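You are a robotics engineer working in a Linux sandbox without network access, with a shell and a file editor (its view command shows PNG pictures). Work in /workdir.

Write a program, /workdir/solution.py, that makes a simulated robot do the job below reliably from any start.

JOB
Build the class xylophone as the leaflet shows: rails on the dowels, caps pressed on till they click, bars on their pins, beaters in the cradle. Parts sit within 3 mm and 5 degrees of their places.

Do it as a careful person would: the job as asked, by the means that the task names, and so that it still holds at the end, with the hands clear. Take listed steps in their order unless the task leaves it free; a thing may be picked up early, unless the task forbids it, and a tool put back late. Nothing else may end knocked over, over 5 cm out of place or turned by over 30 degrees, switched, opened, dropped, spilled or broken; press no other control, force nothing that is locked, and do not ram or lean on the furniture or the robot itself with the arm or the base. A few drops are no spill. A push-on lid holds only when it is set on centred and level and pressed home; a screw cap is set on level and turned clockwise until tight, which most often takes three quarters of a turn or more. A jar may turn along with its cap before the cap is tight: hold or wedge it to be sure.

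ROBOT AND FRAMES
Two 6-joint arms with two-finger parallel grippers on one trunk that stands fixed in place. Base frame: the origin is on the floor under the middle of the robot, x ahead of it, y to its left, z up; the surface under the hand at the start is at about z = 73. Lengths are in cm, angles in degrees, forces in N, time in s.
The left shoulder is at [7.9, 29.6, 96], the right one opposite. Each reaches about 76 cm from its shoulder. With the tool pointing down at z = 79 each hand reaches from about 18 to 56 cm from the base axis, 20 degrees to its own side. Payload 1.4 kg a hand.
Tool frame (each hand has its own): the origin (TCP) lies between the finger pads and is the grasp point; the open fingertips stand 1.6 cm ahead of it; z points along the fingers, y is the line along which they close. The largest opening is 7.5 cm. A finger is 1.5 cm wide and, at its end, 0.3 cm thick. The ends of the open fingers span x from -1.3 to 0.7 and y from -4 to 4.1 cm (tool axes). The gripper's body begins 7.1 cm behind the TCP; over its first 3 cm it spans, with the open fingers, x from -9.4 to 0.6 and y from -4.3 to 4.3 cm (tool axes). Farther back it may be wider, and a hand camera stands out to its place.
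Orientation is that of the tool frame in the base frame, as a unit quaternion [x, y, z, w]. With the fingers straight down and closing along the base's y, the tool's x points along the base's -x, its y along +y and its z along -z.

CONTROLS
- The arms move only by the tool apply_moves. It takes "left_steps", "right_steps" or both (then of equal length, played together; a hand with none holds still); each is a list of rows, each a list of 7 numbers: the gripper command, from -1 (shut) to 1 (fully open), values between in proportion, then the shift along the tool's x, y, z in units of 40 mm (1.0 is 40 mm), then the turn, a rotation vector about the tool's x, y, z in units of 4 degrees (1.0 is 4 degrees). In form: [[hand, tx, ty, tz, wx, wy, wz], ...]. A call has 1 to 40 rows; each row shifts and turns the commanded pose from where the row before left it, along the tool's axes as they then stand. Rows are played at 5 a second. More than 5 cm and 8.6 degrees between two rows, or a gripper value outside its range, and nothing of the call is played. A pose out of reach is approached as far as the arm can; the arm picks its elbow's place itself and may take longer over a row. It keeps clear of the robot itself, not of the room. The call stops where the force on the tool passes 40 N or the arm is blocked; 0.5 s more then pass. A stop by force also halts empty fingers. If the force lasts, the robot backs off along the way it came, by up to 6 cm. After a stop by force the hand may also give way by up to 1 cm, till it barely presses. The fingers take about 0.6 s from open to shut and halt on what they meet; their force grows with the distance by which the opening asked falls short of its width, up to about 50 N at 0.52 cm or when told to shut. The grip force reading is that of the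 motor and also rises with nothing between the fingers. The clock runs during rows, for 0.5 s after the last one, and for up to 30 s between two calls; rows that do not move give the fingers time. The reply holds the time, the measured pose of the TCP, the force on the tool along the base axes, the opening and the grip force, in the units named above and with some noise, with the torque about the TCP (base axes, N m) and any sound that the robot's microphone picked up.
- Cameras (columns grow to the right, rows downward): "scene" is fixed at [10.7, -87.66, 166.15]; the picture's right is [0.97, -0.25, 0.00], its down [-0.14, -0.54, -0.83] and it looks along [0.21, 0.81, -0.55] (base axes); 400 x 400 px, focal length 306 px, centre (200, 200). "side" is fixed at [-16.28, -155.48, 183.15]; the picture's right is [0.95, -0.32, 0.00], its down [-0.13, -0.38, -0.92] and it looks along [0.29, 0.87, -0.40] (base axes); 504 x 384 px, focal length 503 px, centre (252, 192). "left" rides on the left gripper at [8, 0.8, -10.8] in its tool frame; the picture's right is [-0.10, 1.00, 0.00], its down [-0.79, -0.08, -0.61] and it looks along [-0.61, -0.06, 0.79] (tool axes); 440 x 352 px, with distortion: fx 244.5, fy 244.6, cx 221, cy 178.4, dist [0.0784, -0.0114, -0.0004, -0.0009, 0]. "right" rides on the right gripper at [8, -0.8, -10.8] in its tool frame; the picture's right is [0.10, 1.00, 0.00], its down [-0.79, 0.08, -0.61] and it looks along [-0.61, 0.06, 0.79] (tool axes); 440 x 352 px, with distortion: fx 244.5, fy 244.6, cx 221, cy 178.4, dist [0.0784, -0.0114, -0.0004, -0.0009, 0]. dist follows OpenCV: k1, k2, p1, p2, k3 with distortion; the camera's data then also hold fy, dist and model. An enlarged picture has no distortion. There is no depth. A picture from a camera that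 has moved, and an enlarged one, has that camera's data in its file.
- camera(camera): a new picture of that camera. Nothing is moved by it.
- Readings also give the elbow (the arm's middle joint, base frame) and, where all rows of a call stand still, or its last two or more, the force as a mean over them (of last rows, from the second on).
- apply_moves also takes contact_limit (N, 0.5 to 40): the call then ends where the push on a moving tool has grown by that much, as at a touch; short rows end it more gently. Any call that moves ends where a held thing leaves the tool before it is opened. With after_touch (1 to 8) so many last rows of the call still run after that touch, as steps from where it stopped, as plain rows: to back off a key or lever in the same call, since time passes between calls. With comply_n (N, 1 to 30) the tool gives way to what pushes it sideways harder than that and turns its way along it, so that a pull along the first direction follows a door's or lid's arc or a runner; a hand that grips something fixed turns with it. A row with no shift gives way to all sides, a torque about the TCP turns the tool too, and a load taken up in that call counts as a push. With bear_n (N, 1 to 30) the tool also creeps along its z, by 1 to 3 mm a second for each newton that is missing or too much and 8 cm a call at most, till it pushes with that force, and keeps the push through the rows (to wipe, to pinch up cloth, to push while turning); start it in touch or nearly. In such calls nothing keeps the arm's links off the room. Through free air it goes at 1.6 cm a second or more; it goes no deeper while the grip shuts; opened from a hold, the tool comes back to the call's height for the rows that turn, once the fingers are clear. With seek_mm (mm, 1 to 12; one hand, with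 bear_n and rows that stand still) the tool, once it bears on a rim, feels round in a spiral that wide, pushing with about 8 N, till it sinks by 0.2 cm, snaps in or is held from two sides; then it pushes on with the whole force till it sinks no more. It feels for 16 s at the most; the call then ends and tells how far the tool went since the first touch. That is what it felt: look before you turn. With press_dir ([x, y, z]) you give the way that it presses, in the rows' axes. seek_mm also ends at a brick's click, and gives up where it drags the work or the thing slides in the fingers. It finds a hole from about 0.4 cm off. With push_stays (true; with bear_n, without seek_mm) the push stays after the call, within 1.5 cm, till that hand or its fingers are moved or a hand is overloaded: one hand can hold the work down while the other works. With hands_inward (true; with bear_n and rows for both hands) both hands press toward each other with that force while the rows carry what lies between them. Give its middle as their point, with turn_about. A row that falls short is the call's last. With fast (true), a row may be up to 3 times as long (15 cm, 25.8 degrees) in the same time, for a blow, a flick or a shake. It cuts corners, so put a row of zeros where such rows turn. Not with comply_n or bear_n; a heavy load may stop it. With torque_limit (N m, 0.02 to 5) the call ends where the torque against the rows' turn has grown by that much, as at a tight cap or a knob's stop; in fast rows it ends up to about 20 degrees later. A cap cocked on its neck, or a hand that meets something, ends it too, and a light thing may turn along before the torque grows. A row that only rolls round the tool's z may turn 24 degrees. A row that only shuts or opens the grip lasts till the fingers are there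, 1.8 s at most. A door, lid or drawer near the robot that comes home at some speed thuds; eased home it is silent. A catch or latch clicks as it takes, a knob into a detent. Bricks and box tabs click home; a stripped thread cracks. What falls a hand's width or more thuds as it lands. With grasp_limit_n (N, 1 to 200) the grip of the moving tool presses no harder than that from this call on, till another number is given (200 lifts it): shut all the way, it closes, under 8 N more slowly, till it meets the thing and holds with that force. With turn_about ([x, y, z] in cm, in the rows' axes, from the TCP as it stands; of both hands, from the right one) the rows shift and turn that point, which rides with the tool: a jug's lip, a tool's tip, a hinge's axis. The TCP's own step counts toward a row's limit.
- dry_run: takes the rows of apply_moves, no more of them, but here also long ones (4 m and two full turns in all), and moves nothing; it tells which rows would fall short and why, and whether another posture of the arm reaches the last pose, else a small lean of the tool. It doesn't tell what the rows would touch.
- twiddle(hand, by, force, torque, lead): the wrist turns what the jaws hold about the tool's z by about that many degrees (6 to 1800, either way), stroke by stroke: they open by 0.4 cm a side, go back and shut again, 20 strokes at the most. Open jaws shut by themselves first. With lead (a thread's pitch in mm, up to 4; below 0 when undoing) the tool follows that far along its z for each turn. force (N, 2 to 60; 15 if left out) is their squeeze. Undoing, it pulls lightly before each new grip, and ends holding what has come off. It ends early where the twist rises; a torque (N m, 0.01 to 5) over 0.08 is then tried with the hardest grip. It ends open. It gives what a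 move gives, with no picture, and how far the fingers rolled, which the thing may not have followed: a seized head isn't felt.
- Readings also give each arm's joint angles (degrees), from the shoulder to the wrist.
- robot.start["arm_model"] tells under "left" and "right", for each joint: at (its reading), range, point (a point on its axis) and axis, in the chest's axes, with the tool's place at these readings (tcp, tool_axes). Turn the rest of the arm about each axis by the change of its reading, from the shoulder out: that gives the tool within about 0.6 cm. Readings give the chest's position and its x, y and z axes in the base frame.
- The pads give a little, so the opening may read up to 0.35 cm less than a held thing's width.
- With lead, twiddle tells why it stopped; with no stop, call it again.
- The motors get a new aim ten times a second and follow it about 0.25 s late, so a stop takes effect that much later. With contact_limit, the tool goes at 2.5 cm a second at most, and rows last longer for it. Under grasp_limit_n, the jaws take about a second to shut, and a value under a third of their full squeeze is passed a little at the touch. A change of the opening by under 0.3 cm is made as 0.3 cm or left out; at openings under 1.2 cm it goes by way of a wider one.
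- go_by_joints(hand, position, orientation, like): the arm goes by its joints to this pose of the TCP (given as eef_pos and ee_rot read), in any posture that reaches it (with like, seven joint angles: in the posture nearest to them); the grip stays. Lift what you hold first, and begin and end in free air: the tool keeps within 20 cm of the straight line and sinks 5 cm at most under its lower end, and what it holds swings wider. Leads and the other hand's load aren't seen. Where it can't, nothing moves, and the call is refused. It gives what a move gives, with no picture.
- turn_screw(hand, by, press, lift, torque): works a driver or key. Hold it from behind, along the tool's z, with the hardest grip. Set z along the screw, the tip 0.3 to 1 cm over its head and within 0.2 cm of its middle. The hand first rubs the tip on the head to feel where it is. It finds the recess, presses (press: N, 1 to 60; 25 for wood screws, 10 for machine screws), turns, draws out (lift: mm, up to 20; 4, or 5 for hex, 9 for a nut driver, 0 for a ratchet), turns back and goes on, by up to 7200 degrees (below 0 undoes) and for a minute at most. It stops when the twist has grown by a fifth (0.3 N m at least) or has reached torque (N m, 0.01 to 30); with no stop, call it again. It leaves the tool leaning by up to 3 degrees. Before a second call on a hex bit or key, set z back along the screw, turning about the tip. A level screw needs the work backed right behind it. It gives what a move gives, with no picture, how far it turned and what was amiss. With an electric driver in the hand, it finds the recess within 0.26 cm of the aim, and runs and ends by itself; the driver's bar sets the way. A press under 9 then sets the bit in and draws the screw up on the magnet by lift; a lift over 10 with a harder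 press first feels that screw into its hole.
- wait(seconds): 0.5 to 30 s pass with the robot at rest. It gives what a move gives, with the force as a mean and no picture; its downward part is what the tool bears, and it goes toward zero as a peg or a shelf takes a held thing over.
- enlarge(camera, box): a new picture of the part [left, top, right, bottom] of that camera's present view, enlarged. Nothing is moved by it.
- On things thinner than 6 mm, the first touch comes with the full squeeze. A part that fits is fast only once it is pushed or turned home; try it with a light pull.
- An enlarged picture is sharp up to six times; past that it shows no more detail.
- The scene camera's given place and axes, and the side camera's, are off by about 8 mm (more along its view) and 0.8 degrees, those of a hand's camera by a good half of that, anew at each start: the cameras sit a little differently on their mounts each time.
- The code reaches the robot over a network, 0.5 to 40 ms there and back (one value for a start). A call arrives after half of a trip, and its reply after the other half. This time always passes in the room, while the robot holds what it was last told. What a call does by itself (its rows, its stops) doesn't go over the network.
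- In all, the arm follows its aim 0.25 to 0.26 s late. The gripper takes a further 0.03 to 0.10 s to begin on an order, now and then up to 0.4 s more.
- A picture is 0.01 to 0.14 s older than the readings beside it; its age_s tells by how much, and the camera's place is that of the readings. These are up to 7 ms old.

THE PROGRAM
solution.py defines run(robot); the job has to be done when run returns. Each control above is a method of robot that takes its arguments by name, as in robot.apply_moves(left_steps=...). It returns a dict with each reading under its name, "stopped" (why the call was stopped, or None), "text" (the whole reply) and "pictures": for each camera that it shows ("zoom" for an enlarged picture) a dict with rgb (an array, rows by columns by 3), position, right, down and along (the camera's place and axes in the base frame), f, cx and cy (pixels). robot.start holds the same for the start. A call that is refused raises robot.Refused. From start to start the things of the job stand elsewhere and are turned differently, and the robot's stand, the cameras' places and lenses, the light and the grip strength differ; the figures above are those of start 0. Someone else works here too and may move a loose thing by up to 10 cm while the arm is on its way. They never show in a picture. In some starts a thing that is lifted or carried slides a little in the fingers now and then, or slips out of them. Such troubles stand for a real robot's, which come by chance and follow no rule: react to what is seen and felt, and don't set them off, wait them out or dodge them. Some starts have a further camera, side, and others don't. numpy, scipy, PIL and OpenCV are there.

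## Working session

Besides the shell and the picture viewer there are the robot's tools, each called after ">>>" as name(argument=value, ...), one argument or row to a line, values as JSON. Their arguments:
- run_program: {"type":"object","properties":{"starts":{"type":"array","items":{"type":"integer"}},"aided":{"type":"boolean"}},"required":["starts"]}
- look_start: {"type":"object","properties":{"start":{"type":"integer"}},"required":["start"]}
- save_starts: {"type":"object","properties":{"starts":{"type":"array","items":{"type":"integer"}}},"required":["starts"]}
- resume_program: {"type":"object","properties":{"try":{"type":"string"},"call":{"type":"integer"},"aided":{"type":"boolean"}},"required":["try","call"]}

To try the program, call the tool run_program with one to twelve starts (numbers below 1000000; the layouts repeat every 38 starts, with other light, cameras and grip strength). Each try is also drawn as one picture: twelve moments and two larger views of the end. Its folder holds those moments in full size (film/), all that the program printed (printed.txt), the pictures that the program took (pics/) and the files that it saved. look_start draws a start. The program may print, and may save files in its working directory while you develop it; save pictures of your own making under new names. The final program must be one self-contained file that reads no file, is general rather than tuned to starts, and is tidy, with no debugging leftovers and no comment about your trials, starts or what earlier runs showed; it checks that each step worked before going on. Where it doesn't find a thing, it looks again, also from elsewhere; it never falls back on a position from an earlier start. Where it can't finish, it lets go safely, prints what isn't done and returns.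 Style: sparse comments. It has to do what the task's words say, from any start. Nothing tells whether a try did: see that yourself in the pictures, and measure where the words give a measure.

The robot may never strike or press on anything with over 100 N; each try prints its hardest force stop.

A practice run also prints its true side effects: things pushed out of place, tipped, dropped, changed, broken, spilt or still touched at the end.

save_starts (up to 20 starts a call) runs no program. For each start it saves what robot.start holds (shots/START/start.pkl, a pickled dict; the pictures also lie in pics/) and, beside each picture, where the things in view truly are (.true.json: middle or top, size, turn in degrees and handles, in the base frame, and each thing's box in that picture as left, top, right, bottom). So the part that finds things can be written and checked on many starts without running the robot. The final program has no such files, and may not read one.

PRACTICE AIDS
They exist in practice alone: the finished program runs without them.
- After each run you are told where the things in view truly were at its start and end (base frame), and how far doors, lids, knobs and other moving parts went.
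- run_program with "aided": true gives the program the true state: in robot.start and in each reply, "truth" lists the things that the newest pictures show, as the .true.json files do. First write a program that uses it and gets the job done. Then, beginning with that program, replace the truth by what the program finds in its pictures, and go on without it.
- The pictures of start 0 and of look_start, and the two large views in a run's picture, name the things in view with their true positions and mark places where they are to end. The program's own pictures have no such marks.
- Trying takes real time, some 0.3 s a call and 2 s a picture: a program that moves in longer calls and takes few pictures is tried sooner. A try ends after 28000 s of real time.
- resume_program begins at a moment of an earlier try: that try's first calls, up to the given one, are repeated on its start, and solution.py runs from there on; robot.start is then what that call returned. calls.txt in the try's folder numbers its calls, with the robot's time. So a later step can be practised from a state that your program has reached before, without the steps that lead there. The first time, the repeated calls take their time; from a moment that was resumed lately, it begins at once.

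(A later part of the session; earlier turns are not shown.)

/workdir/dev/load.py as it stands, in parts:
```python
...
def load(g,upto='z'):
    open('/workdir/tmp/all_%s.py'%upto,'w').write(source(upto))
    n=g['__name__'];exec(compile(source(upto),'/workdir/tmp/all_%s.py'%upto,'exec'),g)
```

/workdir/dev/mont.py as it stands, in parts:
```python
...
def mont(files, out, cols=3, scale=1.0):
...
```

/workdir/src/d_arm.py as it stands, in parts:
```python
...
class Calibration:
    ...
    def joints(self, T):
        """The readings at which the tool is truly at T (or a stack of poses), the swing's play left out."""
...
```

```bash
cd /workdir; awk -F'[][ ]' '$2>=345 && $2<=400' runs/024_start93/log.txt | cut -c1-220
```

```text
[345 359]      bear [ -0.  -0. -21.] [ 47.61 -32.59  81.04] F [-0.81 -0.67 19.16] gap 1.47 
[346 360]      bear [ -0.  -0. -25.] [ 47.41 -32.53  80.82] F [ 1.32 -0.59 23.69] gap 1.47 
[347 362]      bear [ -0.  -0. -29.] [ 47.39 -32.5   80.7 ] F [ 0.84 -0.46 27.38] gap 1.47 
[348 363]    REPLY {'heard': 'snap'}
[348 363]      bear [ -0.  -0. -33.] [ 47.24 -32.5   80.19] F [-2.27 -0.91 29.33] gap 1.47 CLICK
[349 365]      bear [-0. -0. -0.] [ 47.73 -32.45  81.28] F [ 5.42 -1.14  5.71] gap 1.47 CLICK
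[350 366]   fingers 1.96 -> 1.98
[351 368] PICK red right at [ 49.32 -42.62  74.2 ] pitch 15 yaw 0 cost 0.6 open 4.0 to [50.74 -5.8  79.62]
[353 374]   fingers 3.98 -> 3.99
[357 376]   reg r OK 0.82/229 [-0.   -0.01 -0.02] [-0.    0.03 -0.03] sd [0.04 0.03 0.03]
[357 376]   see lying red 0.93/283 [ 0.07  0.   -0.06] [-0.04  0.22  0.09] box [  2.89 -25.62  -0.06] tilt 0.2
[359 379]      step z 76.94 [-0.14  0.08 -0.27] [-0.49  0.5   0.09] F [-7.  2.  1.] | aim [ 0.14  1.19  0.28 -1.15  0.92 -0.33] went [ 0.04  0.83  0.   -0.42  0.65 -0.15]
[360 380]      step z 76.35 [-0.15  0.14 -0.19] [-0.47  0.72  0.12] F [-6.  0.  1.] | aim [ 0.14  1.12  0.28 -1.48  0.09 -0.06] went [ 0.08  0.78  0.01 -0.57  0.04  0.04]
[361 381]      step z 76.24 [ 0.28 -0.01  0.09] [-0.86 -0.25  0.08] F [ 1. -1.  0.] | aim [ 0.14  0.77  0.28 -1.42  0.55 -0.06] went [-0.02  0.19  0.02 -1.26  0.15 -0.01]
[363 381]   reg r OK 0.70/64 [0.01 0.04 0.07] [ 0.02 -0.03  0.05] sd [0.04 0.04 0.03]
[363 381]   see lying red 0.91/294 [-0.03 -0.01 -0.  ] [-0.06 -0.01 -0.04] box [  2.86 -25.63  -0.06] tilt 0.3
[364 382]   fingers 0.00 -> 2.37
[365 384] PUT red [ 4.24 11.2   5.42]
[370 392]   reg r OK 0.75/614 [-0.06  0.01 -0.02] [0.07 0.15 0.08] sd [0.02 0.02 0.02]
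[370 392]   see held red 0.92/210 [-0.03 -0.01  0.09] [0.08 0.4  0.1 ] box [ 3.97 11.32  9.29] tilt 0.8
[371 393]      step z 85.42 [-0.09  0.03  0.27] [-0.5   0.54  0.37] F [-8. -6. -1.] | aim [ 0.14  1.27 -1.37  0.1   1.2   0.74] went [-0.    0.41 -0.48  0.05  0.58  0.22]
[372 394]      step z 85.33 [0.14 0.04 0.28] [-0.67  0.12  0.08] F [4. 1. 0.] | aim [ 0.14  1.16 -1.14  0.1   0.74  0.66] went [ 0.02  0.63 -1.02  0.14  0.4   0.2 ]
[373 394]      step z 84.85 [ 0.01  0.04 -0.02] [-0.79  0.81 -0.09] F [-4. -3. -0.] | aim [ 0.14  1.16 -0.13  0.1  -0.41  0.49] went [-0.06  0.89 -0.7   0.51 -0.19  0.22]
[374 395]      step z 84.80 [0.02 0.03 0.41] [-0.85  0.81  0.14] F [-6. -4. -2.] | aim [ 0.14 -0.05 -0.13  0.1  -0.03 -0.33] went [ 0.08  0.01  0.1  -0.1  -0.   -0.23]
[375 396]      step z 85.17 [0.07 0.08 0.81] [-0.69  0.56  0.04] F [-6. -4. -1.] | aim [ 0.14 -0.05 -0.13  0.1  -0.03  0.45] went [ 0.01 -0.02 -0.79  0.53  0.01  0.1 ]
[376 397]      step z 84.94 [0.02 0.06 0.18] [-0.86  0.83  0.09] F [2. 0. 1.] | aim [ 0.14  0.85 -0.13  0.1  -0.03  0.17] went [ 0.02  0.38 -0.23  0.16 -0.   -0.04]
[377 397]      step z 85.21 [0.01 0.09 0.61] [-1.18  0.65  0.1 ] F [1. 1. 1.] | aim [ 0.14 -0.05 -0.13  0.1   0.51  0.17] went [ 0.15  0.43 -1.46  1.05  0.38  0.05]
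[378 398]      step z 84.64 [-0.11  0.06 -0.15] [-1.4   1.11  0.17] F [ 7.  4. -1.] | aim [ 0.14  0.69 -0.13  0.1   0.47  0.17] went [ 0.03  0.24  0.8  -0.53 -0.04 -0.03]
[379 399]      step z 84.90 [0.28 0.24 0.62] [-1.38  0.29 -0.16] F [-6. -4.  0.] | aim [ 0.14  0.85 -1.03  0.1   0.7   0.46] went [ 0.08  1.83 -4.23  1.72  0.44  0.31]
[380 400]      step z 83.87 [-1.37 -0.8  -0.55] [-0.41  0.88 -0.02] F [10.  6.  0.] | aim [ -1.1  -13.73  27.43 -15.58  -1.44  -0.46] went [ -0.84 -11.75  25.31 -13.51  -1.29  -0.36]
[382 400]   reg r OK 0.62/532 [1.13 0.67 1.22] [ 0.99 -1.81 -0.33] sd [0.04 0.03 0.02]
[382 400]   see held red 0.91/211 [-0.01 -0.    0.  ] [0.06 0.08 0.06] box [ 4.07 11.08  8.93] tilt 1.2
[383 401]      step z 84.59 [-0.14 -0.05 -0.21] [ 0.82 -0.98 -0.09] F [-3. -1. -0.] | aim [-0.05  1.01  0.32 -1.63 -0.36 -0.42] went [ 0.01  0.15  0.9  -1.33 -0.19 -0.14]
[384 402]      step z 84.54 [0.07 0.07 0.39] [ 1.07 -1.39  0.01] F [1. 1. 2.] | aim [-0.05  1.02  0.32 -1.4  -0.03 -0.27] went [-0.02  0.08 -0.07 -0.56 -0.04 -0.08]
[385 402]      step z 84.51 [0.07 0.02 0.4 ] [ 0.92 -1.4  -0.1 ] F [-6. -4.  1.] | aim [-0.05  0.92  0.32 -0.31  0.43  0.  ] went [0.05 0.01 0.01 0.03 0.16 0.07]
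[386 404]      bear [-0. -0. -3.] [50.84 -5.71 84.46] F [7.25 3.98 3.91] gap 2.37 
[387 406]      bear [-0. -0. -6.] [50.81 -5.72 84.33] F [-2.19 -1.29  4.85] gap 2.37 
[389 407]      step z 85.06 [-0.05 -0.02  0.42] [ 0.34 -0.2   0.01] F [-12.  -6.  -1.] | aim [-0.05  2.92 -4.64  3.16 -0.45  0.  ] went [-0.01  1.39 -3.17  2.23 -0.26 -0.03]
[390 408]      step z 84.88 [0.06 0.03 0.2 ] [ 0.35 -0.24 -0.  ] F [-3. -1.  0.] | aim [-0.05  1.15 -1.04  0.14 -0.02  0.  ] went [ 0.03  0.39 -0.38 -0.08  0.02  0.01]
[391 409]      step z 84.22 [-0.15 -0.08 -0.18] [0.07 0.31 0.02] F [-10.  -5.  -1.] | aim [-0.05  1.   -0.14  0.14 -0.02  0.  ] went [-0.06  0.07  1.23 -0.75 -0.02 -0.01]
[392 410]      step z 84.15 [0.1  0.06 0.22] [0.16 0.14 0.03] F [-1.  0. -1.] | aim [-0.05  1.4  -1.36  0.14 -0.02  0.  ] went [ 0.02  0.72 -1.3   0.29  0.   -0.  ]
[393 410]      step z 84.10 [0.1  0.08 0.17] [0.24 0.2  0.05] F [3. 1. 2.] | aim [-0.05  1.06 -0.06  0.14 -0.02  0.  ] went [-0.03  0.09 -0.08  0.   -0.1  -0.01]
[394 411]      step z 84.18 [0.11 0.06 0.25] [0.22 0.15 0.03] F [6. 4. 1.] | aim [-0.05  0.17 -0.06  0.9  -0.02  0.  ] went [-0.02 -0.1   0.02  0.04  0.04 -0.01]
[396 411]   reg r OK 0.67/530 [-1.15  1.04 -0.42] [0.18 0.24 0.64] sd [0.02 0.03 0.03]
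[396 411]   see held red 0.91/210 [-0.02 -0.    0.02] [-0.07  0.42  0.13] box [ 3.17 12.3   7.51] tilt 0.9
[397 413]      step z 83.60 [ 0.08 -0.05  0.32] [-0.15  0.28 -0.12] F [-14.  -7.  -1.] | aim [-0.59  2.17 -2.14  0.2   0.84 -0.85] went [-0.35  1.17 -1.89  0.33  0.54 -0.57]
[398 413]      step z 83.65 [0.14 0.   0.45] [-0.03  0.26 -0.13] F [3. 1. 1.] | aim [-0.05  1.06 -0.06  0.2  -0.48  0.  ] went [ 0.08  0.15 -0.41  0.17 -0.09  0.04]
[399 414]      step z 83.63 [0.13 0.   0.4 ] [-0.03  0.29 -0.09] F [1. 1. 4.] | aim [-0.05  1.27 -0.06  0.2  -0.41  0.  ] went [ 0.03  0.03 -0.01 -0.   -0.03 -0.04]
[400 416]      bear [-0. -0. -3.] [50.9  -5.76 83.63] F [7.13 3.76 4.67] gap 2.37 
```

```bash
cd /workdir; python3 - <<'E'
import numpy as np
np.set_printoptions(precision=1,suppress=True,linewidth=220)
J=np.loadtxt('runs/024_start93/joints.txt')
for r in J[(J[:,0]>=364)&(J[:,0]<=400)]:
    print(int(r[0]),'aim',np.degrees(r[10:16]),'q',np.degrees(r[16:22]),'F',r[22:25],'pos',r[35:38])
E
awk -F'[][ ]' '$2>=401 && $2<=455' runs/024_start93/log.txt | grep -v step | cut -c1-200
```

```text
364 aim [-14.1  51.1  -7.8  30.8  -3.5 -16.3] q [-14.3  50.5  -8.1  30.9  -3.7 -16.4] F [ 1.3 -0.6  1.3] pos [ 51.8 -41.8  76.4]
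365 aim [-14.9  46.8 -10.   35.4  -3.4 -16.5] q [-14.7  48.   -9.4  35.2  -3.6 -16.4] F [-0.1  0.  -2.7] pos [ 51.6 -42.1  78.8]
366 aim [ 29.1  65.9 -58.9  68.3   6.8  25.6] q [ 28.9  65.9 -59.9  69.1   6.5  25.3] F [-6.  -4.8 -0.8] pos [52.8 -4.2 85.8]
367 aim [ 29.1  65.9 -58.9  68.3   6.8  25.6] q [ 29.   65.9 -59.9  69.1   6.5  25.3] F [-7.5 -4.  -0.6] pos [52.8 -4.1 85.8]
368 aim [ 29.1  65.9 -58.9  68.3   6.8  25.6] q [ 29.   65.9 -59.9  69.1   6.5  25.3] F [-6.9 -4.5 -1.8] pos [52.8 -4.1 85.8]
371 aim [ 29.1  67.2 -61.3  69.2   7.7  26. ] q [ 28.9  66.3 -60.4  69.1   7.1  25.5] F [-8.5 -5.8 -1.1] pos [52.9 -4.2 85.7]
372 aim [ 29.1  67.5 -61.5  69.2   7.8  26.1] q [ 29.   66.9 -61.4  69.3   7.5  25.7] F [4.1 1.  0. ] pos [53.2 -4.2 85.6]
373 aim [ 29.1  68.1 -61.5  69.4   7.1  26.2] q [ 28.9  67.8 -62.1  69.8   7.3  25.9] F [-4.4 -3.  -0.4] pos [53.  -4.3 85.1]
374 aim [ 29.   67.8 -62.2  69.9   7.3  25.6] q [ 29.   67.8 -62.   69.7   7.3  25.7] F [-6.2 -3.6 -1.5] pos [53.  -4.2 85.1]
375 aim [ 29.1  67.8 -62.1  69.8   7.3  26.1] q [ 29.   67.8 -62.8  70.2   7.3  25.8] F [-5.8 -3.7 -1.4] pos [53.1 -4.2 85.5]
376 aim [ 29.1  68.7 -62.9  70.3   7.3  25.9] q [ 29.   68.2 -63.   70.4   7.3  25.7] F [2.5 0.  1.2] pos [53.  -4.2 85.2]
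377 aim [ 29.2  68.1 -63.1  70.5   7.8  25.9] q [ 29.2  68.6 -64.5  71.4   7.7  25.8] F [1.  0.6 0.7] pos [53.  -4.2 85.5]
378 aim [ 29.3  69.3 -64.6  71.5   8.2  25.9] q [ 29.2  68.9 -63.7  70.9   7.6  25.8] F [ 7.2  3.5 -0.8] pos [52.9 -4.2 84.9]
379 aim [ 29.3  69.7 -64.7  71.    8.3  26.2] q [ 29.3  70.7 -67.9  72.6   8.1  26.1] F [-5.6 -3.7  0. ] pos [53.3 -4.  85.2]
380 aim [ 28.2  57.  -40.5  57.    6.6  25.6] q [ 28.4  58.9 -42.6  59.1   6.8  25.7] F [10.   6.4  0.5] pos [51.8 -5.3 84.1]
383 aim [ 28.4  59.8 -42.3  57.5   6.5  25.3] q [ 28.4  59.  -41.7  57.8   6.7  25.5] F [-3.4 -1.3 -0.2] pos [51.9 -5.2 83.7]
384 aim [ 28.4  60.  -41.4  56.4   6.6  25.3] q [ 28.4  59.1 -41.8  57.2   6.6  25.5] F [0.8 0.7 2.1] pos [52.1 -5.1 83.7]
385 aim [ 28.3  60.  -41.5  56.9   7.   25.5] q [ 28.5  59.1 -41.8  57.3   6.8  25.5] F [-5.8 -4.1  1.3] pos [52.1 -5.1 83.7]
386 aim [ 28.5  59.8 -41.   57.4   6.8  25.6] q [ 28.5  59.  -41.5  56.9   6.7  25.5] F [6.7 3.4 3.6] pos [52.1 -5.  83.7]
387 aim [ 28.6  60.8 -40.1  57.3   6.7  25.6] q [ 28.6  58.9 -41.1  56.6   6.7  25.5] F [-1.2  0.   4.6] pos [52.  -5.  83.5]
388 aim [ 28.   57.7 -42.7  58.4   7.   25.4] q [ 28.3  58.5 -42.2  58.6   7.   25.5] F [ 4.7  3.3 -1.2] pos [52.  -5.4 84.3]
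389 aim [ 28.3  61.4 -46.8  61.7   6.5  25.5] q [ 28.3  59.9 -45.4  60.8   6.7  25.5] F [-11.6  -6.3  -1.1] pos [52.1 -5.2 84.5]
390 aim [ 28.2  61.1 -46.4  61.    6.7  25.5] q [ 28.3  60.3 -45.7  60.7   6.7  25.5] F [-2.9 -1.3  0.4] pos [52.2 -5.2 84.4]
391 aim [ 28.3  61.3 -45.9  60.9   6.7  25.5] q [ 28.3  60.4 -44.5  60.    6.7  25.5] F [-10.4  -4.6  -0.7] pos [52.  -5.3 83.8]
392 aim [ 28.2  61.8 -45.9  60.1   6.7  25.5] q [ 28.3  61.1 -45.8  60.3   6.7  25.5] F [-0.9  0.4 -0.9] pos [52.3 -5.2 83.7]
393 aim [ 28.2  62.2 -45.9  60.4   6.7  25.5] q [ 28.3  61.2 -45.9  60.3   6.6  25.5] F [2.7 0.6 1.9] pos [52.3 -5.2 83.7]
394 aim [ 28.2  61.4 -46.   61.2   6.6  25.5] q [ 28.2  61.1 -45.9  60.3   6.6  25.5] F [5.7 4.2 0.8] pos [52.3 -5.2 83.8]
397 aim [ 27.7  63.3 -48.   60.5   7.5  24.6] q [ 27.9  62.3 -47.8  60.6   7.2  24.9] F [-13.7  -6.7  -1.1] pos [52.9 -5.5 83.6]
398 aim [ 27.9  63.3 -47.8  60.8   6.7  24.9] q [ 28.   62.4 -48.2  60.8   7.1  24.9] F [3.2 1.1 1.3] pos [52.9 -5.3 83.7]
399 aim [ 27.9  63.7 -48.2  61.    6.7  24.9] q [ 28.   62.4 -48.2  60.8   7.1  24.9] F [0.6 0.9 3.6] pos [52.9 -5.3 83.7]
400 aim [ 28.1  63.4 -47.5  61.    7.1  25. ] q [ 28.   62.5 -48.3  60.9   7.1  24.9] F [6.2 3.4 4.6] pos [52.9 -5.3 83.7]
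[401 417]      bear [-0. -0. -6.] [50.88 -5.78 83.54] F [4.16 2.23 5.98] gap 2.37 
[405 419]   reg r OK 0.64/536 [-0.47  0.15 -0.12] [-0.41  0.02  0.35] sd [0.02 0.02 0.02]
[405 419]   see held red 0.87/201 [-0. -0.  0.] [-0.07  0.06  0.02] box [ 3.59 11.17  7.58] tilt 1.9
[409 423]      bear [-0. -0. -3.] [50.83 -5.93 83.49] F [2.01 1.01 3.41] gap 2.37 
[410 425]      bear [-0. -0. -6.] [50.84 -5.96 83.41] F [-3.25 -1.93  4.91] gap 2.37 
[416 428]   reg r OK 0.64/537 [-0.51  0.41 -0.17] [-0.1   0.01  0.22] sd [0.02 0.02 0.02]
[416 428]   see held red 0.87/200 [-0.01 -0.    0.01] [ 0.03 -0.06 -0.02] box [ 3.75 11.42  7.27] tilt 0.3
[420 433]      bear [-0. -0. -3.] [50.43 -5.92 83.35] F [-7.49 -4.25  0.67] gap 2.37 
[421 434]      bear [-0. -0. -6.] [50.43 -5.93 83.23] F [-4.45 -2.05  4.61] gap 2.37 
[427 438]   reg r OK 0.63/527 [-0.25  0.16 -0.01] [-0.07 -0.05  0.19] sd [0.02 0.03 0.02]
[427 438]   see held red 0.83/189 [-0.02 -0.    0.03] [-0.01  0.52 -0.02] box [ 3.83 11.37  7.61] tilt 1.5
[431 442]      bear [-0. -0. -3.] [50.83 -5.79 83.41] F [-1.51 -0.47  1.92] gap 2.37 
[432 444]      bear [-0. -0. -6.] [50.83 -5.8  83.35] F [6.24 3.04 6.99] gap 2.37 
[436 446]   reg r OK 0.61/505 [-0.34  0.19 -0.15] [-0.04  0.06  0.2 ] sd [0.02 0.03 0.02]
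[436 446]   see held red 0.82/188 [ 0.01 -0.   -0.01] [-0.11 -0.49  0.03] box [ 3.89 11.44  7.29] tilt 0.2
[439 449]      bear [-0. -0. -3.] [50.32 -5.68 83.38] F [-4.38 -2.83  1.59] gap 2.37 
[440 450]      bear [-0. -0. -6.] [50.32 -5.68 83.26] F [5.73 2.85 6.91] gap 2.37 
[447 455]   reg r OK 0.79/707 [-0.15 -0.45 -0.07] [-0.1   0.12 -0.04] sd [0.02 0.02 0.02]
[447 455]   see held red 0.89/202 [-0.01  0.   -0.  ] [-0.08  1.2  -0.01] box [ 3.86 10.47  7.38] tilt 2.8
[450 458]      bear [-0. -0. -3.] [50.71 -6.   83.44] F [-3.31 -1.69  1.7 ] gap 2.37 
[451 460]      bear [-0. -0. -6.] [50.71 -6.02 83.28] F [0.67 0.   5.27] gap 2.37 
[452 461] TROUBLE the red bar doesn't go on
[453 462]   fingers 0.00 -> 2.37
[453 462] SET red [-2. 21.  0.]
```

```bash
cd /workdir; cat dev/mont.py; ls runs/024_start93/v03[6-9]* runs/024_start93/v04[0-5]*; python3 dev/mont.py tmp/m.png 2 0.9 runs/024_start93/v0370* runs/024_start93/v0382* runs/024_start93/v0396* runs/024_start93/v040*
```

```text
import sys, cv2, numpy as np
def mont(files, out, cols=3, scale=1.0):
    ims=[cv2.imread(f) if isinstance(f,str) else f for f in files]
    ims=[cv2.resize(i,None,fx=scale,fy=scale,interpolation=cv2.INTER_CUBIC) for i in ims]
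    h=max(i.shape[0] for i in ims); w=max(i.shape[1] for i in ims)
    rows=(len(ims)+cols-1)//cols
    M=np.zeros((rows*h,cols*w,3),np.uint8)
    for k,i in enumerate(ims):
        M[k//cols*h:k//cols*h+i.shape[0],k%cols*w:k%cols*w+i.shape[1]]=i
        if isinstance(files[k],str):
            t=files[k].split('/'); t=(t[-3]+'/' if len(t)>2 else '')+t[-1]
            cv2.putText(M,t[-34:],(k%cols*w+3,k//cols*h+12),0,0.4,(0,255,255),1)
    cv2.imwrite(out,M)
if __name__=='__main__':
    mont(sys.argv[4:],sys.argv[1],int(sys.argv[2]),float(sys.argv[3]))
runs/024_start93/v0363_lying_red.jpg
runs/024_start93/v0370_held_red.jpg
runs/024_start93/v0382_held_red.jpg
runs/024_start93/v0396_held_red.jpg
runs/024_start93/v0405_held_red.jpg
runs/024_start93/v0416_held_red.jpg
runs/024_start93/v0427_held_red.jpg
runs/024_start93/v0436_held_red.jpg
runs/024_start93/v0447_held_red.jpg
runs/024_start93/v0458_held_red.jpg
```

View /workdir/tmp/m.png

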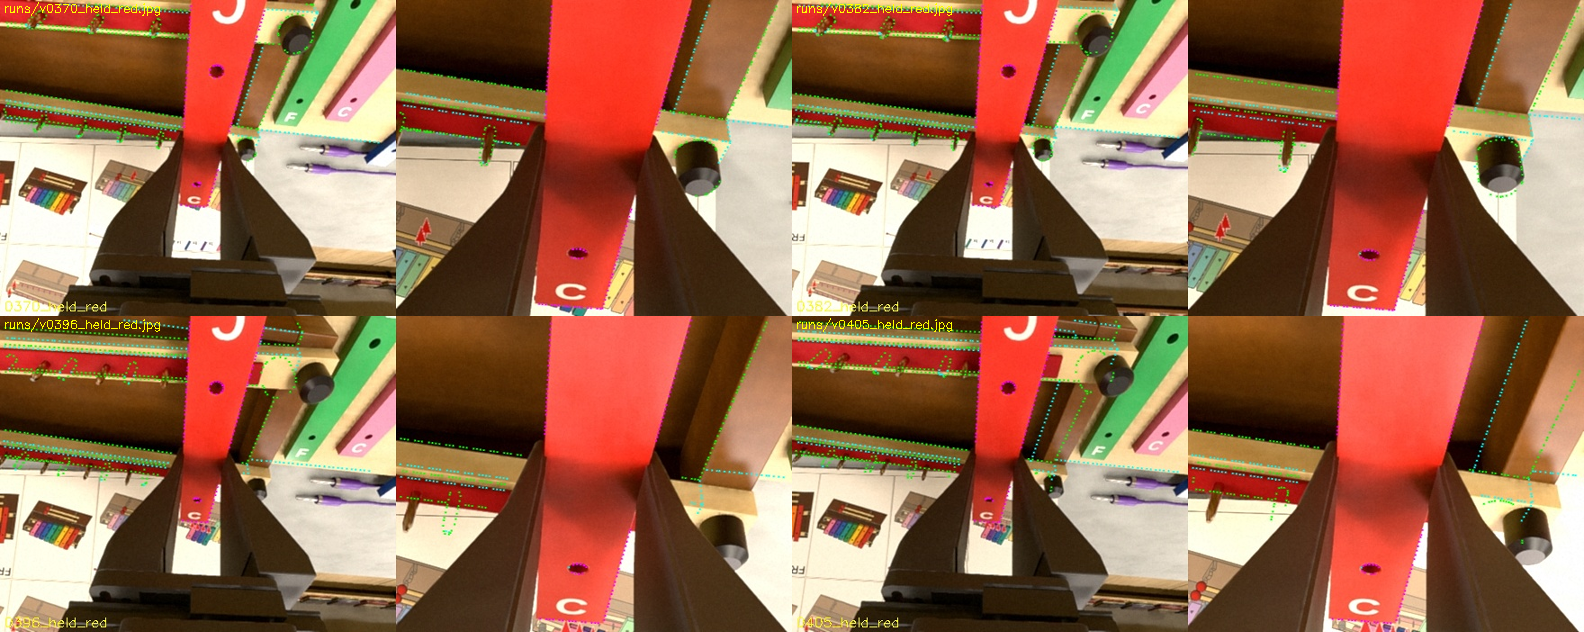

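```bash
cd /workdir; sed -n 376,386p runs/024_start93/calls.txt | cut -c1-260; ls runs/024_start93/pics | sed -n 1,3p; ls runs/024_start93/pics | wc -l; for f in $(ls runs/024_start93/pics/*.json | sed -n 85,110p); do echo $f $(python3 -c "
import json,sys;d=json.load(open('$f'));print({k:v for k,v in d.items() if k in ('position','age_s','f','time')})"); done
```

```text
376 396.7 s apply_moves
377 397.4 s apply_moves
378 398.1 s apply_moves
379 398.9 s apply_moves
380 399.6 s apply_moves
381 399.6 s enlarge
382 399.6 s enlarge
383 401.1 s apply_moves
384 401.8 s apply_moves
385 402.5 s apply_moves
386 404.1 s apply_moves
000_left.json
000_left.png
000_right.json
334
runs/024_start93/pics/341_zoom.json {'position': [22.68, -24.51, 89.47], 'f': 617.2, 'age_s': 0.016}
runs/024_start93/pics/346_zoom.json {'position': [22.7, -24.54, 84.99], 'f': 252.3, 'age_s': 0.023}
runs/024_start93/pics/347_zoom.json {'position': [22.7, -24.54, 84.99], 'f': 614.2, 'age_s': 0.043}
runs/024_start93/pics/353_zoom.json {'position': [46.3, -22.97, 94.77], 'f': 252.3, 'age_s': 0.023}
runs/024_start93/pics/354_zoom.json {'position': [46.3, -22.97, 94.77], 'f': 613.8, 'age_s': 0.043}
runs/024_start93/pics/360_zoom.json {'position': [46.3, -23.06, 94.4], 'f': 252.3, 'age_s': 0.022}
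runs/024_start93/pics/361_zoom.json {'position': [46.3, -23.06, 94.4], 'f': 613.8, 'age_s': 0.042}
runs/024_start93/pics/374_zoom.json {'position': [46.22, -23.41, 93.3], 'f': 252.3, 'age_s': 0.018}
runs/024_start93/pics/375_zoom.json {'position': [46.22, -23.41, 93.3], 'f': 613.8, 'age_s': 0.038}
runs/024_start93/pics/380_zoom.json {'position': [46.3, -23.41, 91.68], 'f': 252.3, 'age_s': 0.048}
runs/024_start93/pics/381_zoom.json {'position': [46.3, -23.41, 91.68], 'f': 613.8, 'age_s': 0.034}
runs/024_start93/pics/397_zoom.json {'position': [40.57, -43.13, 88.72], 'f': 252.3, 'age_s': 0.027}
runs/024_start93/pics/398_zoom.json {'position': [40.57, -43.13, 88.72], 'f': 617.2, 'age_s': 0.047}
runs/024_start93/pics/403_zoom.json {'position': [41.12, -42.88, 84.42], 'f': 252.3, 'age_s': 0.024}
runs/024_start93/pics/404_zoom.json {'position': [41.12, -42.88, 84.42], 'f': 615.2, 'age_s': 0.021}
runs/024_start93/pics/410_zoom.json {'position': [42.17, -5.55, 93.99], 'f': 252.3, 'age_s': 0.031}
runs/024_start93/pics/411_zoom.json {'position': [42.17, -5.55, 93.99], 'f': 613.8, 'age_s': 0.041}
runs/024_start93/pics/423_zoom.json {'position': [41.19, -6.47, 92.35], 'f': 252.3, 'age_s': 0.034}
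runs/024_start93/pics/424_zoom.json {'position': [41.2, -6.48, 92.39], 'f': 613.8, 'age_s': 0.031}
runs/024_start93/pics/437_zoom.json {'position': [41.68, -6.37, 91.97], 'f': 252.3, 'age_s': 0.035}
runs/024_start93/pics/438_zoom.json {'position': [41.68, -6.37, 91.97], 'f': 613.8, 'age_s': 0.022}
runs/024_start93/pics/447_zoom.json {'position': [42.09, -6.59, 92.33], 'f': 252.3, 'age_s': 0.019}
runs/024_start93/pics/448_zoom.json {'position': [42.1, -6.58, 92.33], 'f': 613.8, 'age_s': 0.039}
runs/024_start93/pics/458_zoom.json {'position': [41.96, -6.28, 91.84], 'f': 252.3, 'age_s': 0.025}
runs/024_start93/pics/459_zoom.json {'position': [41.96, -6.28, 91.83], 'f': 613.8, 'age_s': 0.045}
runs/024_start93/pics/469_zoom.json {'position': [42.2, -6.39, 92.2], 'f': 252.3, 'age_s': 0.018}
```

```bash
cd /workdir; P=runs/024_start93/pics; python3 dev/mont.py tmp/m.png 3 1.2 $P/410_zoom.png $P/423_zoom.png $P/437_zoom.png $P/411_zoom.png $P/424_zoom.png $P/438_zoom.png; cat $P/410_zoom.json; echo; cat $P/423_zoom.json
```

```text
{"position": [42.17, -5.55, 93.99], "right": [-0.1461, 0.9892, -0.0164], "down": [0.5801, 0.0991, 0.8086], "along": [0.8013, 0.1086, -0.5882], "f": 252.3, "cx": 220.4, "cy": 177.4, "age_s": 0.031}
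{"position": [41.19, -6.47, 92.35], "right": [-0.1284, 0.9915, -0.022], "down": [0.5835, 0.0935, 0.8068], "along": [0.8019, 0.0908, -0.5905], "f": 252.3, "cx": 220.4, "cy": 177.4, "age_s": 0.034}
```

View /workdir/tmp/m.png

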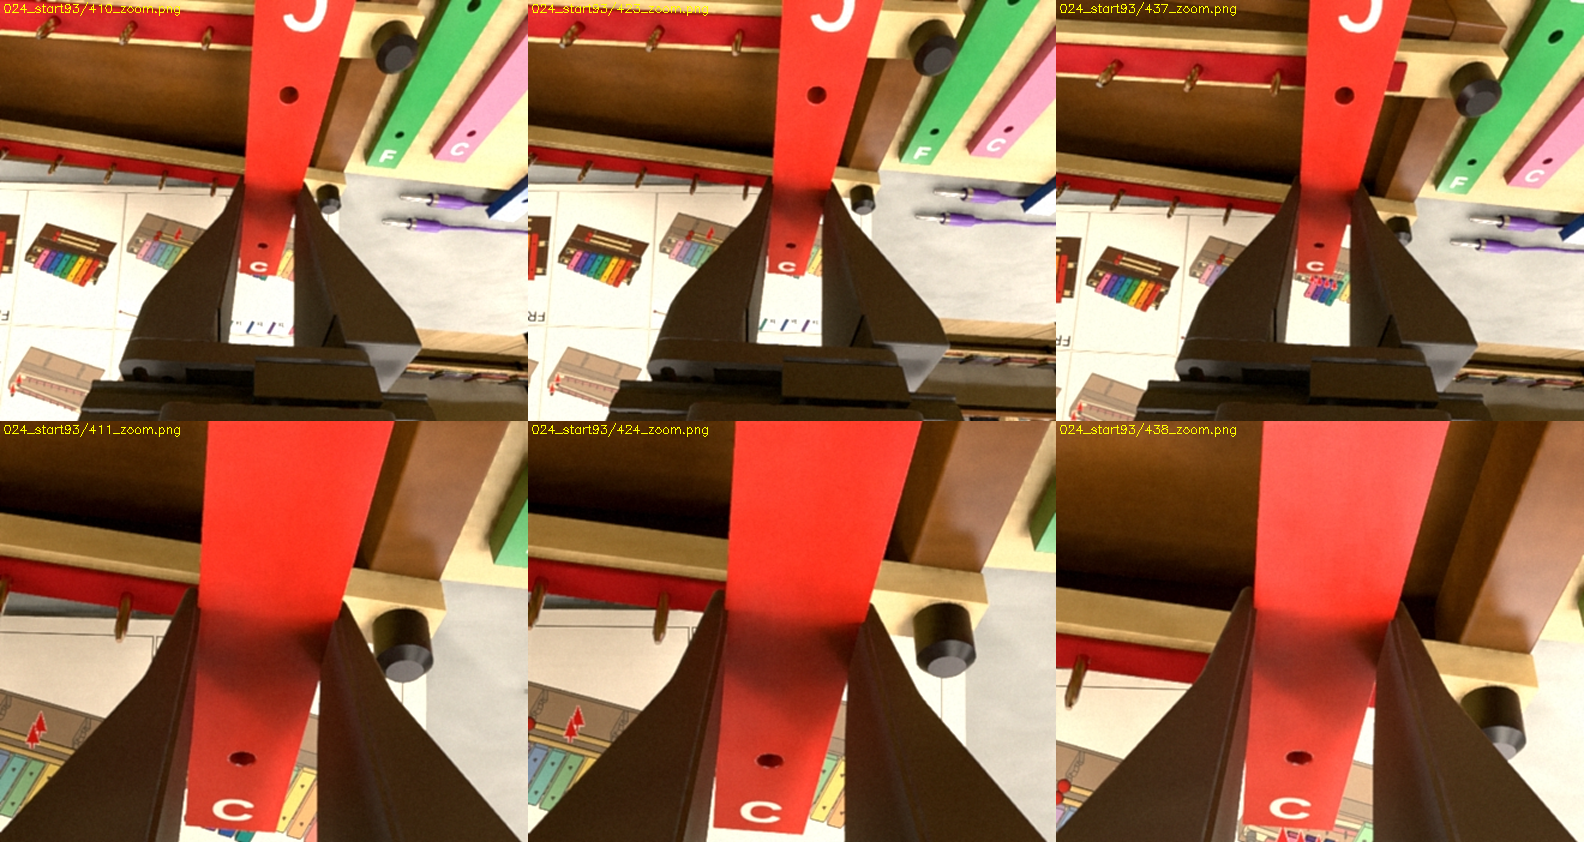

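```bash
cd /workdir; awk -F'[][ ]' '$2>=358 && $2<=392' runs/024_start104/log.txt | cut -c1-200; awk -F'[][ ]' '$2>=484 && $2<=503' runs/024_start104/log.txt | grep -v step| cut -c1-200
```

```text
[358 405]   fingers 0.00 -> 1.44
[359 406] PUT cap [  1.2  -15.7    5.15]
[364 417]   reg r OK 0.80/1006 [ 0.07 -0.06  0.1 ] [-0.15  0.04  0.06] sd [0.03 0.02 0.02]
[364 417]   see held cap 0.87/33 [ 0.29  0.04 -0.06] [-2.55  8.5   0.03] box [  1.2  -15.84   7.81] tilt 9.4
[365 418]      step z 84.12 [-0.3   0.08  0.49] [-0.38  0.19  0.25] F [ 5. -0.  0.] | aim [ -2.22  -3.69  11.06 -17.07  -4.36   1.29] went [ -1.82  -3.17  10.13 -15.61  -3.89   0.83]
[366 419]      step z 83.36 [-0.33  0.02 -0.32] [-0.19  0.74 -0.32] F [-2.  0.  2.] | aim [-0.12  2.37  0.08 -2.35  0.49  0.64] went [-0.01  1.53  0.24 -1.36  0.35  0.48]
[367 420]      step z 82.87 [ 0.   -0.1   0.06] [-0.38  0.17 -0.05] F [-2.  1.  3.] | aim [-0.12  2.61  0.08 -2.79 -0.57 -0.62] went [-0.17  1.65  0.01 -2.14 -0.25 -0.4 ]
[369 420]   reg r OK 0.74/853 [ 0.04 -0.05  0.1 ] [-0.07  0.06 -0.05] sd [0.03 0.02 0.02]
[369 420]   see held cap 0.81/21 [-0.  0. -0.] [ 0.04 -0.2   0.  ] box [  1.26 -15.86   6.96] tilt 0.4
[370 421]      step z 82.51 [-0.14 -0.07 -0.04] [ 0.01  0.78 -0.2 ] F [ 0. -0.  3.] | aim [-0.12  1.69  0.08 -1.05 -0.77  0.5 ] went [ 0.02  0.72  0.08 -0.08 -0.12  0.23]
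[371 421]      step z 81.95 [-0.26 -0.01 -0.17] [ 0.01  0.38 -0.1 ] F [1. 0. 3.] | aim [-0.12  2.04  1.22 -3.22 -0.64  0.06] went [-0.04  1.04  0.98 -2.41 -0.11 -0.03]
[372 422]      step z 81.80 [0.07 0.02 0.08] [ 0.32 -0.52  0.22] F [-1.  1.  4.] | aim [-0.12  1.94  0.08 -2.19 -0.52  0.06] went [-0.19  0.98  0.06 -1.89 -0.66 -0.01]
[373 423]      step z 81.72 [0.15 0.   0.24] [ 0.39 -0.71  0.2 ] F [-1. -1.  3.] | aim [-0.12  1.25  0.08 -0.26  0.45  0.06] went [-0.06  0.34 -0.   -0.53 -0.1   0.05]
[374 424]      step z 81.39 [0.25 0.03 0.23] [ 0.5  -0.85  0.38] F [-3.  0.  1.] | aim [-0.12  1.87  0.08 -0.9   0.43  0.06] went [-0.04  0.96  0.01 -1.08 -0.25 -0.06]
[375 424]      step z 81.42 [0.23 0.02 0.25] [ 0.57 -1.09  0.19] F [ 3. -0.  1.] | aim [-0.12  0.32  0.93 -0.26  0.62  0.41] went [-0.01 -0.07  0.3  -0.52  0.06  0.21]
[376 425]      step z 81.22 [0.22 0.03 0.05] [ 0.52 -1.37  0.26] F [-1.  1.  2.] | aim [-0.12  1.29  0.76 -0.26  0.53  0.06] went [ 0.04  0.48  0.35 -1.11 -0.04 -0.05]
[378 425]   reg r OK 0.72/619 [0.04 0.02 0.1 ] [-0.07 -0.07  0.06] sd [0.03 0.02 0.02]
[378 425]   see held cap 0.82/23 [-0.01  0.03  0.01] [ 0.08 -0.17  0.  ] box [  1.54 -15.59   5.38] tilt 1.7
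[379 427]      bear [ -0.  -0. -10.] [ 43.43 -32.02  81.06] F [-0.47  0.74  9.7 ] gap 1.44 
[380 428]      bear [ -0.  -0. -16.] [ 43.36 -32.01  80.86] F [-0.44  0.21 14.41] gap 1.44 
[381 430]      bear [ -0.  -0. -21.] [ 43.24 -31.88  80.57] F [-1.86 -0.3  17.32] gap 1.44 
[382 431]      bear [ -0.  -0. -25.] [ 42.89 -31.8   79.95] F [-4.09 -0.48 21.49] gap 1.44 
[383 433]      bear [ -0.  -0. -29.] [ 42.75 -31.78  79.71] F [-4.62 -0.43 25.08] gap 1.44 
[384 435]    REPLY {'stopped': 'stopped in row 5 (right hand): the arm was blocked; the commanded pose is now the measured one', 'stops so far': 1, 'stopped in row 5 (right hand)': 'the arm was blocke
[384 435] TROUBLE stopped in row 5 (right hand): the arm was blocked; the commanded pose is now the measured one
[385 436]    REPLY {'stops so far': 1}
[385 436]      bear [-0. -0. -0.] [ 43.57 -31.81  80.75] F [-6.54  0.75  4.43] gap 1.44 
[386 438]    REPLY {'stops so far': 1}
[386 438]   fingers 1.96 -> 1.94
[387 440]    REPLY {'stops so far': 1}
[387 440] TROUBLE the cap isn't seated
[388 441]    REPLY {'stops so far': 1}
[388 441]   fingers 2.44 -> 2.45
[389 443]    REPLY {'stops so far': 1}
[389 443] PICK cap right at [ 44.7  -31.7   79.35] pitch 10 yaw -75 cost 0.1 open 3.1 to [ 44.7  -31.7   79.35]
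[390 449]    REPLY {'stops so far': 1}
[391 450]    REPLY {'stops so far': 1}
[391 450]   fingers 3.06 -> 3.05
[392 451]    REPLY {'stops so far': 1}
[484 530]   reg r OK 0.83/1010 [-0.05  0.03 -0.02] [0.01 0.   0.06] sd [0.02 0.02 0.02]
[484 530]   see lying red 0.95/303 [-0.1  -0.01  0.18] [0.08 0.42 0.02] box [ 4.14 11.19  5.6 ] tilt 0.4
[484 530] PICK orange right at [29.05 18.86 74.19] pitch -0 yaw -175 cost 2.6 open 4.0 to [47.74 -8.   79.62]
[485 532]    REPLY {'stops so far': 1}
[485 532]   fingers 3.98 -> 3.98
[486 540]    REPLY {'stops so far': 1}
[487 542]    REPLY {'stops so far': 1}
[488 542]    REPLY {'stops so far': 1}
[489 543]    REPLY {'stops so far': 1}
[491 543]   reg r OK 0.89/39 [ 0.1  -0.08 -0.04] [-0.15 -0.07 -0.14] sd [0.06 0.04 0.06]
[491 543]   see lying orange 0.93/311 [ 0.19 -0.05  0.12] [-0.07  0.5   0.04] box [-14.26  34.81   0.11] tilt 0.6
[492 545]    REPLY {'stops so far': 1}
[493 546]    REPLY {'stops so far': 1}
[494 546]    REPLY {'stops so far': 1}
[495 547]    REPLY {'stops so far': 1}
[497 547]   reg r FAIL 0.92/34 [0. 0. 0.] [0. 0. 0.] sd [0.1  0.06 0.06]
[497 547]   see lying orange 0.94/319 [-0.1   0.07 -0.02] [-0.    0.16  0.1 ] box [-14.36  34.88   0.09] tilt 0.7
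[498 549]    REPLY {'stops so far': 1}
[498 549]   fingers 0.00 -> 2.40
[499 550]    REPLY {'stops so far': 1}
[499 550] PUT orange [4.24 8.   5.42]
[499 550] TROUBLE no free way for the arm
[500 552]    REPLY {'stops so far': 1}
[500 552]   fingers 0.00 -> 2.40
[500 552] SET orange [-14.  27.   0.]
[501 559]    REPLY {'stops so far': 1}
[502 560]    REPLY {'stops so far': 1}
[503 561]    REPLY {'stops so far': 1}
```

```bash
cd /workdir; python3 - <<'E'
import numpy as np
np.set_printoptions(precision=1,suppress=True,linewidth=220)
J=np.loadtxt('runs/024_start104/joints.txt')
for r in J[((J[:,0]>=375)&(J[:,0]<=386))|((J[:,0]>=497)&(J[:,0]<=500))]:
    print(int(r[0]),'aim',np.degrees(r[10:16]),'q',np.degrees(r[16:22]),'F',r[22:25],'pos',r[35:38])
E
grep -h "reg . OK" runs/02[34]*/log.txt | awk '{split($6,a,"/"); h[int(a[1]*20)]++} END{for(k in h) print k/20, h[k]}' | sort -n; grep -h "reg . FAIL" runs/02[34]*/log.txt | wc -l
```

```text
375 aim [-10.6  16.1  55.1 -28.  -20.2 -16.4] q [-10.5  15.7  54.5 -28.3 -20.8 -16.6] F [ 2.8 -0.3  0.7] pos [ 43.9 -32.2  81.6]
376 aim [-10.6  17.   55.3 -28.6 -20.2 -16.5] q [-10.5  16.2  54.9 -29.4 -20.8 -16.6] F [-1.1  1.3  2.5] pos [ 43.9 -32.2  81.4]
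379 aim [-10.5  18.8  56.7 -25.3 -20.  -16.6] q [-10.6  16.7  55.  -30.  -21.  -16.6] F [-0.5  1.1  9. ] pos [ 43.8 -32.2  81.2]
380 aim [-10.7  20.9  58.1 -23.4 -19.6 -16.7] q [-10.6  17.2  55.6 -31.4 -21.  -16.6] F [ 0.3  0.9 13.5] pos [ 43.8 -32.2  81. ]
381 aim [-10.6  22.6  59.7 -22.7 -19.2 -16.7] q [-10.8  18.   57.  -34.8 -21.7 -16.7] F [-1.9 -0.9 16.4] pos [ 43.6 -32.1  80.7]
382 aim [-10.8  24.4  61.7 -24.1 -19.4 -16.7] q [-10.9  19.5  58.9 -39.2 -22.2 -16.7] F [-3.5 -1.3 21.2] pos [ 43.3 -32.   80.1]
383 aim [-11.   26.9  64.2 -26.5 -19.5 -16.8] q [-11.2  20.9  61.  -45.  -22.7 -16.7] F [-4.6 -0.1 24.5] pos [ 43.2 -32.   79.9]
384 aim [-11.2  29.2  66.9 -29.9 -19.7 -16.7] q [-11.4  22.2  63.3 -54.6 -23.7 -16.6] F [-4.5 -0.2  5.3] pos [ 43.9 -32.   81. ]
385 aim [-11.4  22.3  63.2 -54.7 -23.8 -16.6] q [-11.4  22.2  63.1 -54.3 -23.7 -16.6] F [-6.3  0.7  3.4] pos [ 44. -32.  81.]
386 aim [-11.4  22.3  63.2 -54.7 -23.8 -16.6] q [-11.4  22.2  63.1 -53.9 -23.4 -16.6] F [-3.2  0.3  1.1] pos [ 43.9 -32.1  80.9]
498 aim [  68.1   72.6  -50.6   68.6   -2.2 -116.5] q [  68.1   72.   -50.7   68.8   -2.1 -116.4] F [-2.3 -8.3  0.4] pos [29.2 18.9 76.7]
499 aim [  68.8   69.9  -54.3   73.5   -2.4 -116.8] q [  68.5   71.1  -53.4   72.9   -2.1 -116.4] F [-0.2 -1.5 -2.1] pos [28.9 18.9 78.7]
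500 aim [  68.8   69.9  -54.3   73.5   -2.4 -116.8] q [  68.5   71.   -53.4   72.9   -2.1 -116.4] F [ 1.4 -1.8 -1.4] pos [28.9 18.9 78.7]
0.5 4
0.55 18
0.6 29
0.65 29
0.7 75
0.75 156
0.8 179
0.85 97
0.9 66
0.95 24
1 2
63
```

```bash
cd /workdir; grep -h -B3 "LOSE" runs/024_start{44,76,78,93,104}/log.txt | grep -v REPLY | grep -A0 -E "LOSE|reg" | cut -c1-150 | head -50; ls runs/024_start86/v01[01]*
```

```text
[337 371]   reg l OK 0.82/48 [ 0.01 -0.05 -0.07] [-0.18  0.2   0.13] sd [0.03 0.07 0.06]
--
[337 371] LOSE pink
--
[222 284]   reg r OK 0.90/324 [-0.1  -0.04 -0.01] [-0.    0.05  0.12] sd [0.03 0.03 0.03]
--
[222 284] LOSE pink
--
[265 330]   reg l OK 0.77/78 [-0.15  0.   -0.03] [-0.08 -0.05 -0.06] sd [0.03 0.04 0.03]
--
[265 330] LOSE cap
--
[327 409]   reg l OK 0.89/160 [ 0.03 -0.03 -0.03] [ 0.06  0.04 -0.12] sd [0.04 0.06 0.06]
[327 409] LOSE pink
--
[91 116]   reg l OK 0.80/384 [-0.06  0.14  0.45] [-0.53  2.15 -0.27] sd [0.03 0.05 0.05]
--
[91 116] LOSE cap
[91 116] LOSE cap
--
[279 317]   reg l OK 0.63/91 [ 0.08  0.03 -0.01] [ 0.02 -0.07  0.04] sd [0.03 0.04 0.04]
--
[279 317] LOSE blue
--
[66 78]   reg r OK 0.91/360 [-0.22 -0.05  0.06] [-0.11  0.21  0.06] sd [0.03 0.04 0.03]
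--
[66 78] LOSE green
--
[106 117]   reg r OK 0.92/245 [ 0.02 -0.02 -0.04] [-0.13  0.19  0.  ] sd [0.02 0.05 0.04]
--
[106 117] LOSE pink
--
[79 104]   reg r OK 0.93/377 [-0.04 -0.08 -0.09] [-0.    0.1   0.13] sd [0.03 0.03 0.03]
--
[79 104] LOSE pink
--
[167 192]   reg l OK 0.75/169 [-0.04  0.07 -0.08] [0.11 0.45 0.02] sd [0.03 0.04 0.04]
--
[167 192] LOSE cap
runs/024_start86/v0100_held_rail.jpg
runs/024_start86/v0105_lying_rail.jpg
runs/024_start86/v0111_lying_rail.jpg
runs/024_start86/v0111_regfail.jpg
runs/024_start86/v0118_lying_teal.jpg
```

```bash
cd /workdir; python3 - <<'E'
import cv2,glob,sys,numpy as np
sys.path.insert(0,'dev')
from mont import mont
L=[(44,337),(76,222),(76,265),(76,327),(78,91),(78,279),(93,66),(93,106),(104,79),(104,167),(86,111),(86,70)]
ims=[]
for s,c in L:
    fs=sorted(glob.glob('runs/024_start%d/v*_lying*'%s))
    f=min(fs,key=lambda f:abs(int(f.split('/v')[1][:4])-c))
    ims.append(cv2.imread(f)[:,:440]);print(f)
mont(ims,'tmp/m.png',4,0.95)
E
```

```text
runs/024_start44/v0337_lying_cap.jpg
runs/024_start76/v0222_lying_rail.jpg
runs/024_start76/v0265_lying_cap.jpg
runs/024_start76/v0328_lying_cap.jpg
runs/024_start78/v0091_lying_rail.jpg
runs/024_start78/v0279_lying_cap.jpg
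runs/024_start93/v0066_lying_rail.jpg
runs/024_start93/v0106_lying_rail.jpg
runs/024_start104/v0079_lying_rail.jpg
runs/024_start104/v0167_lying_cap.jpg
runs/024_start86/v0111_lying_rail.jpg
runs/024_start86/v0070_lying_rail.jpg
```

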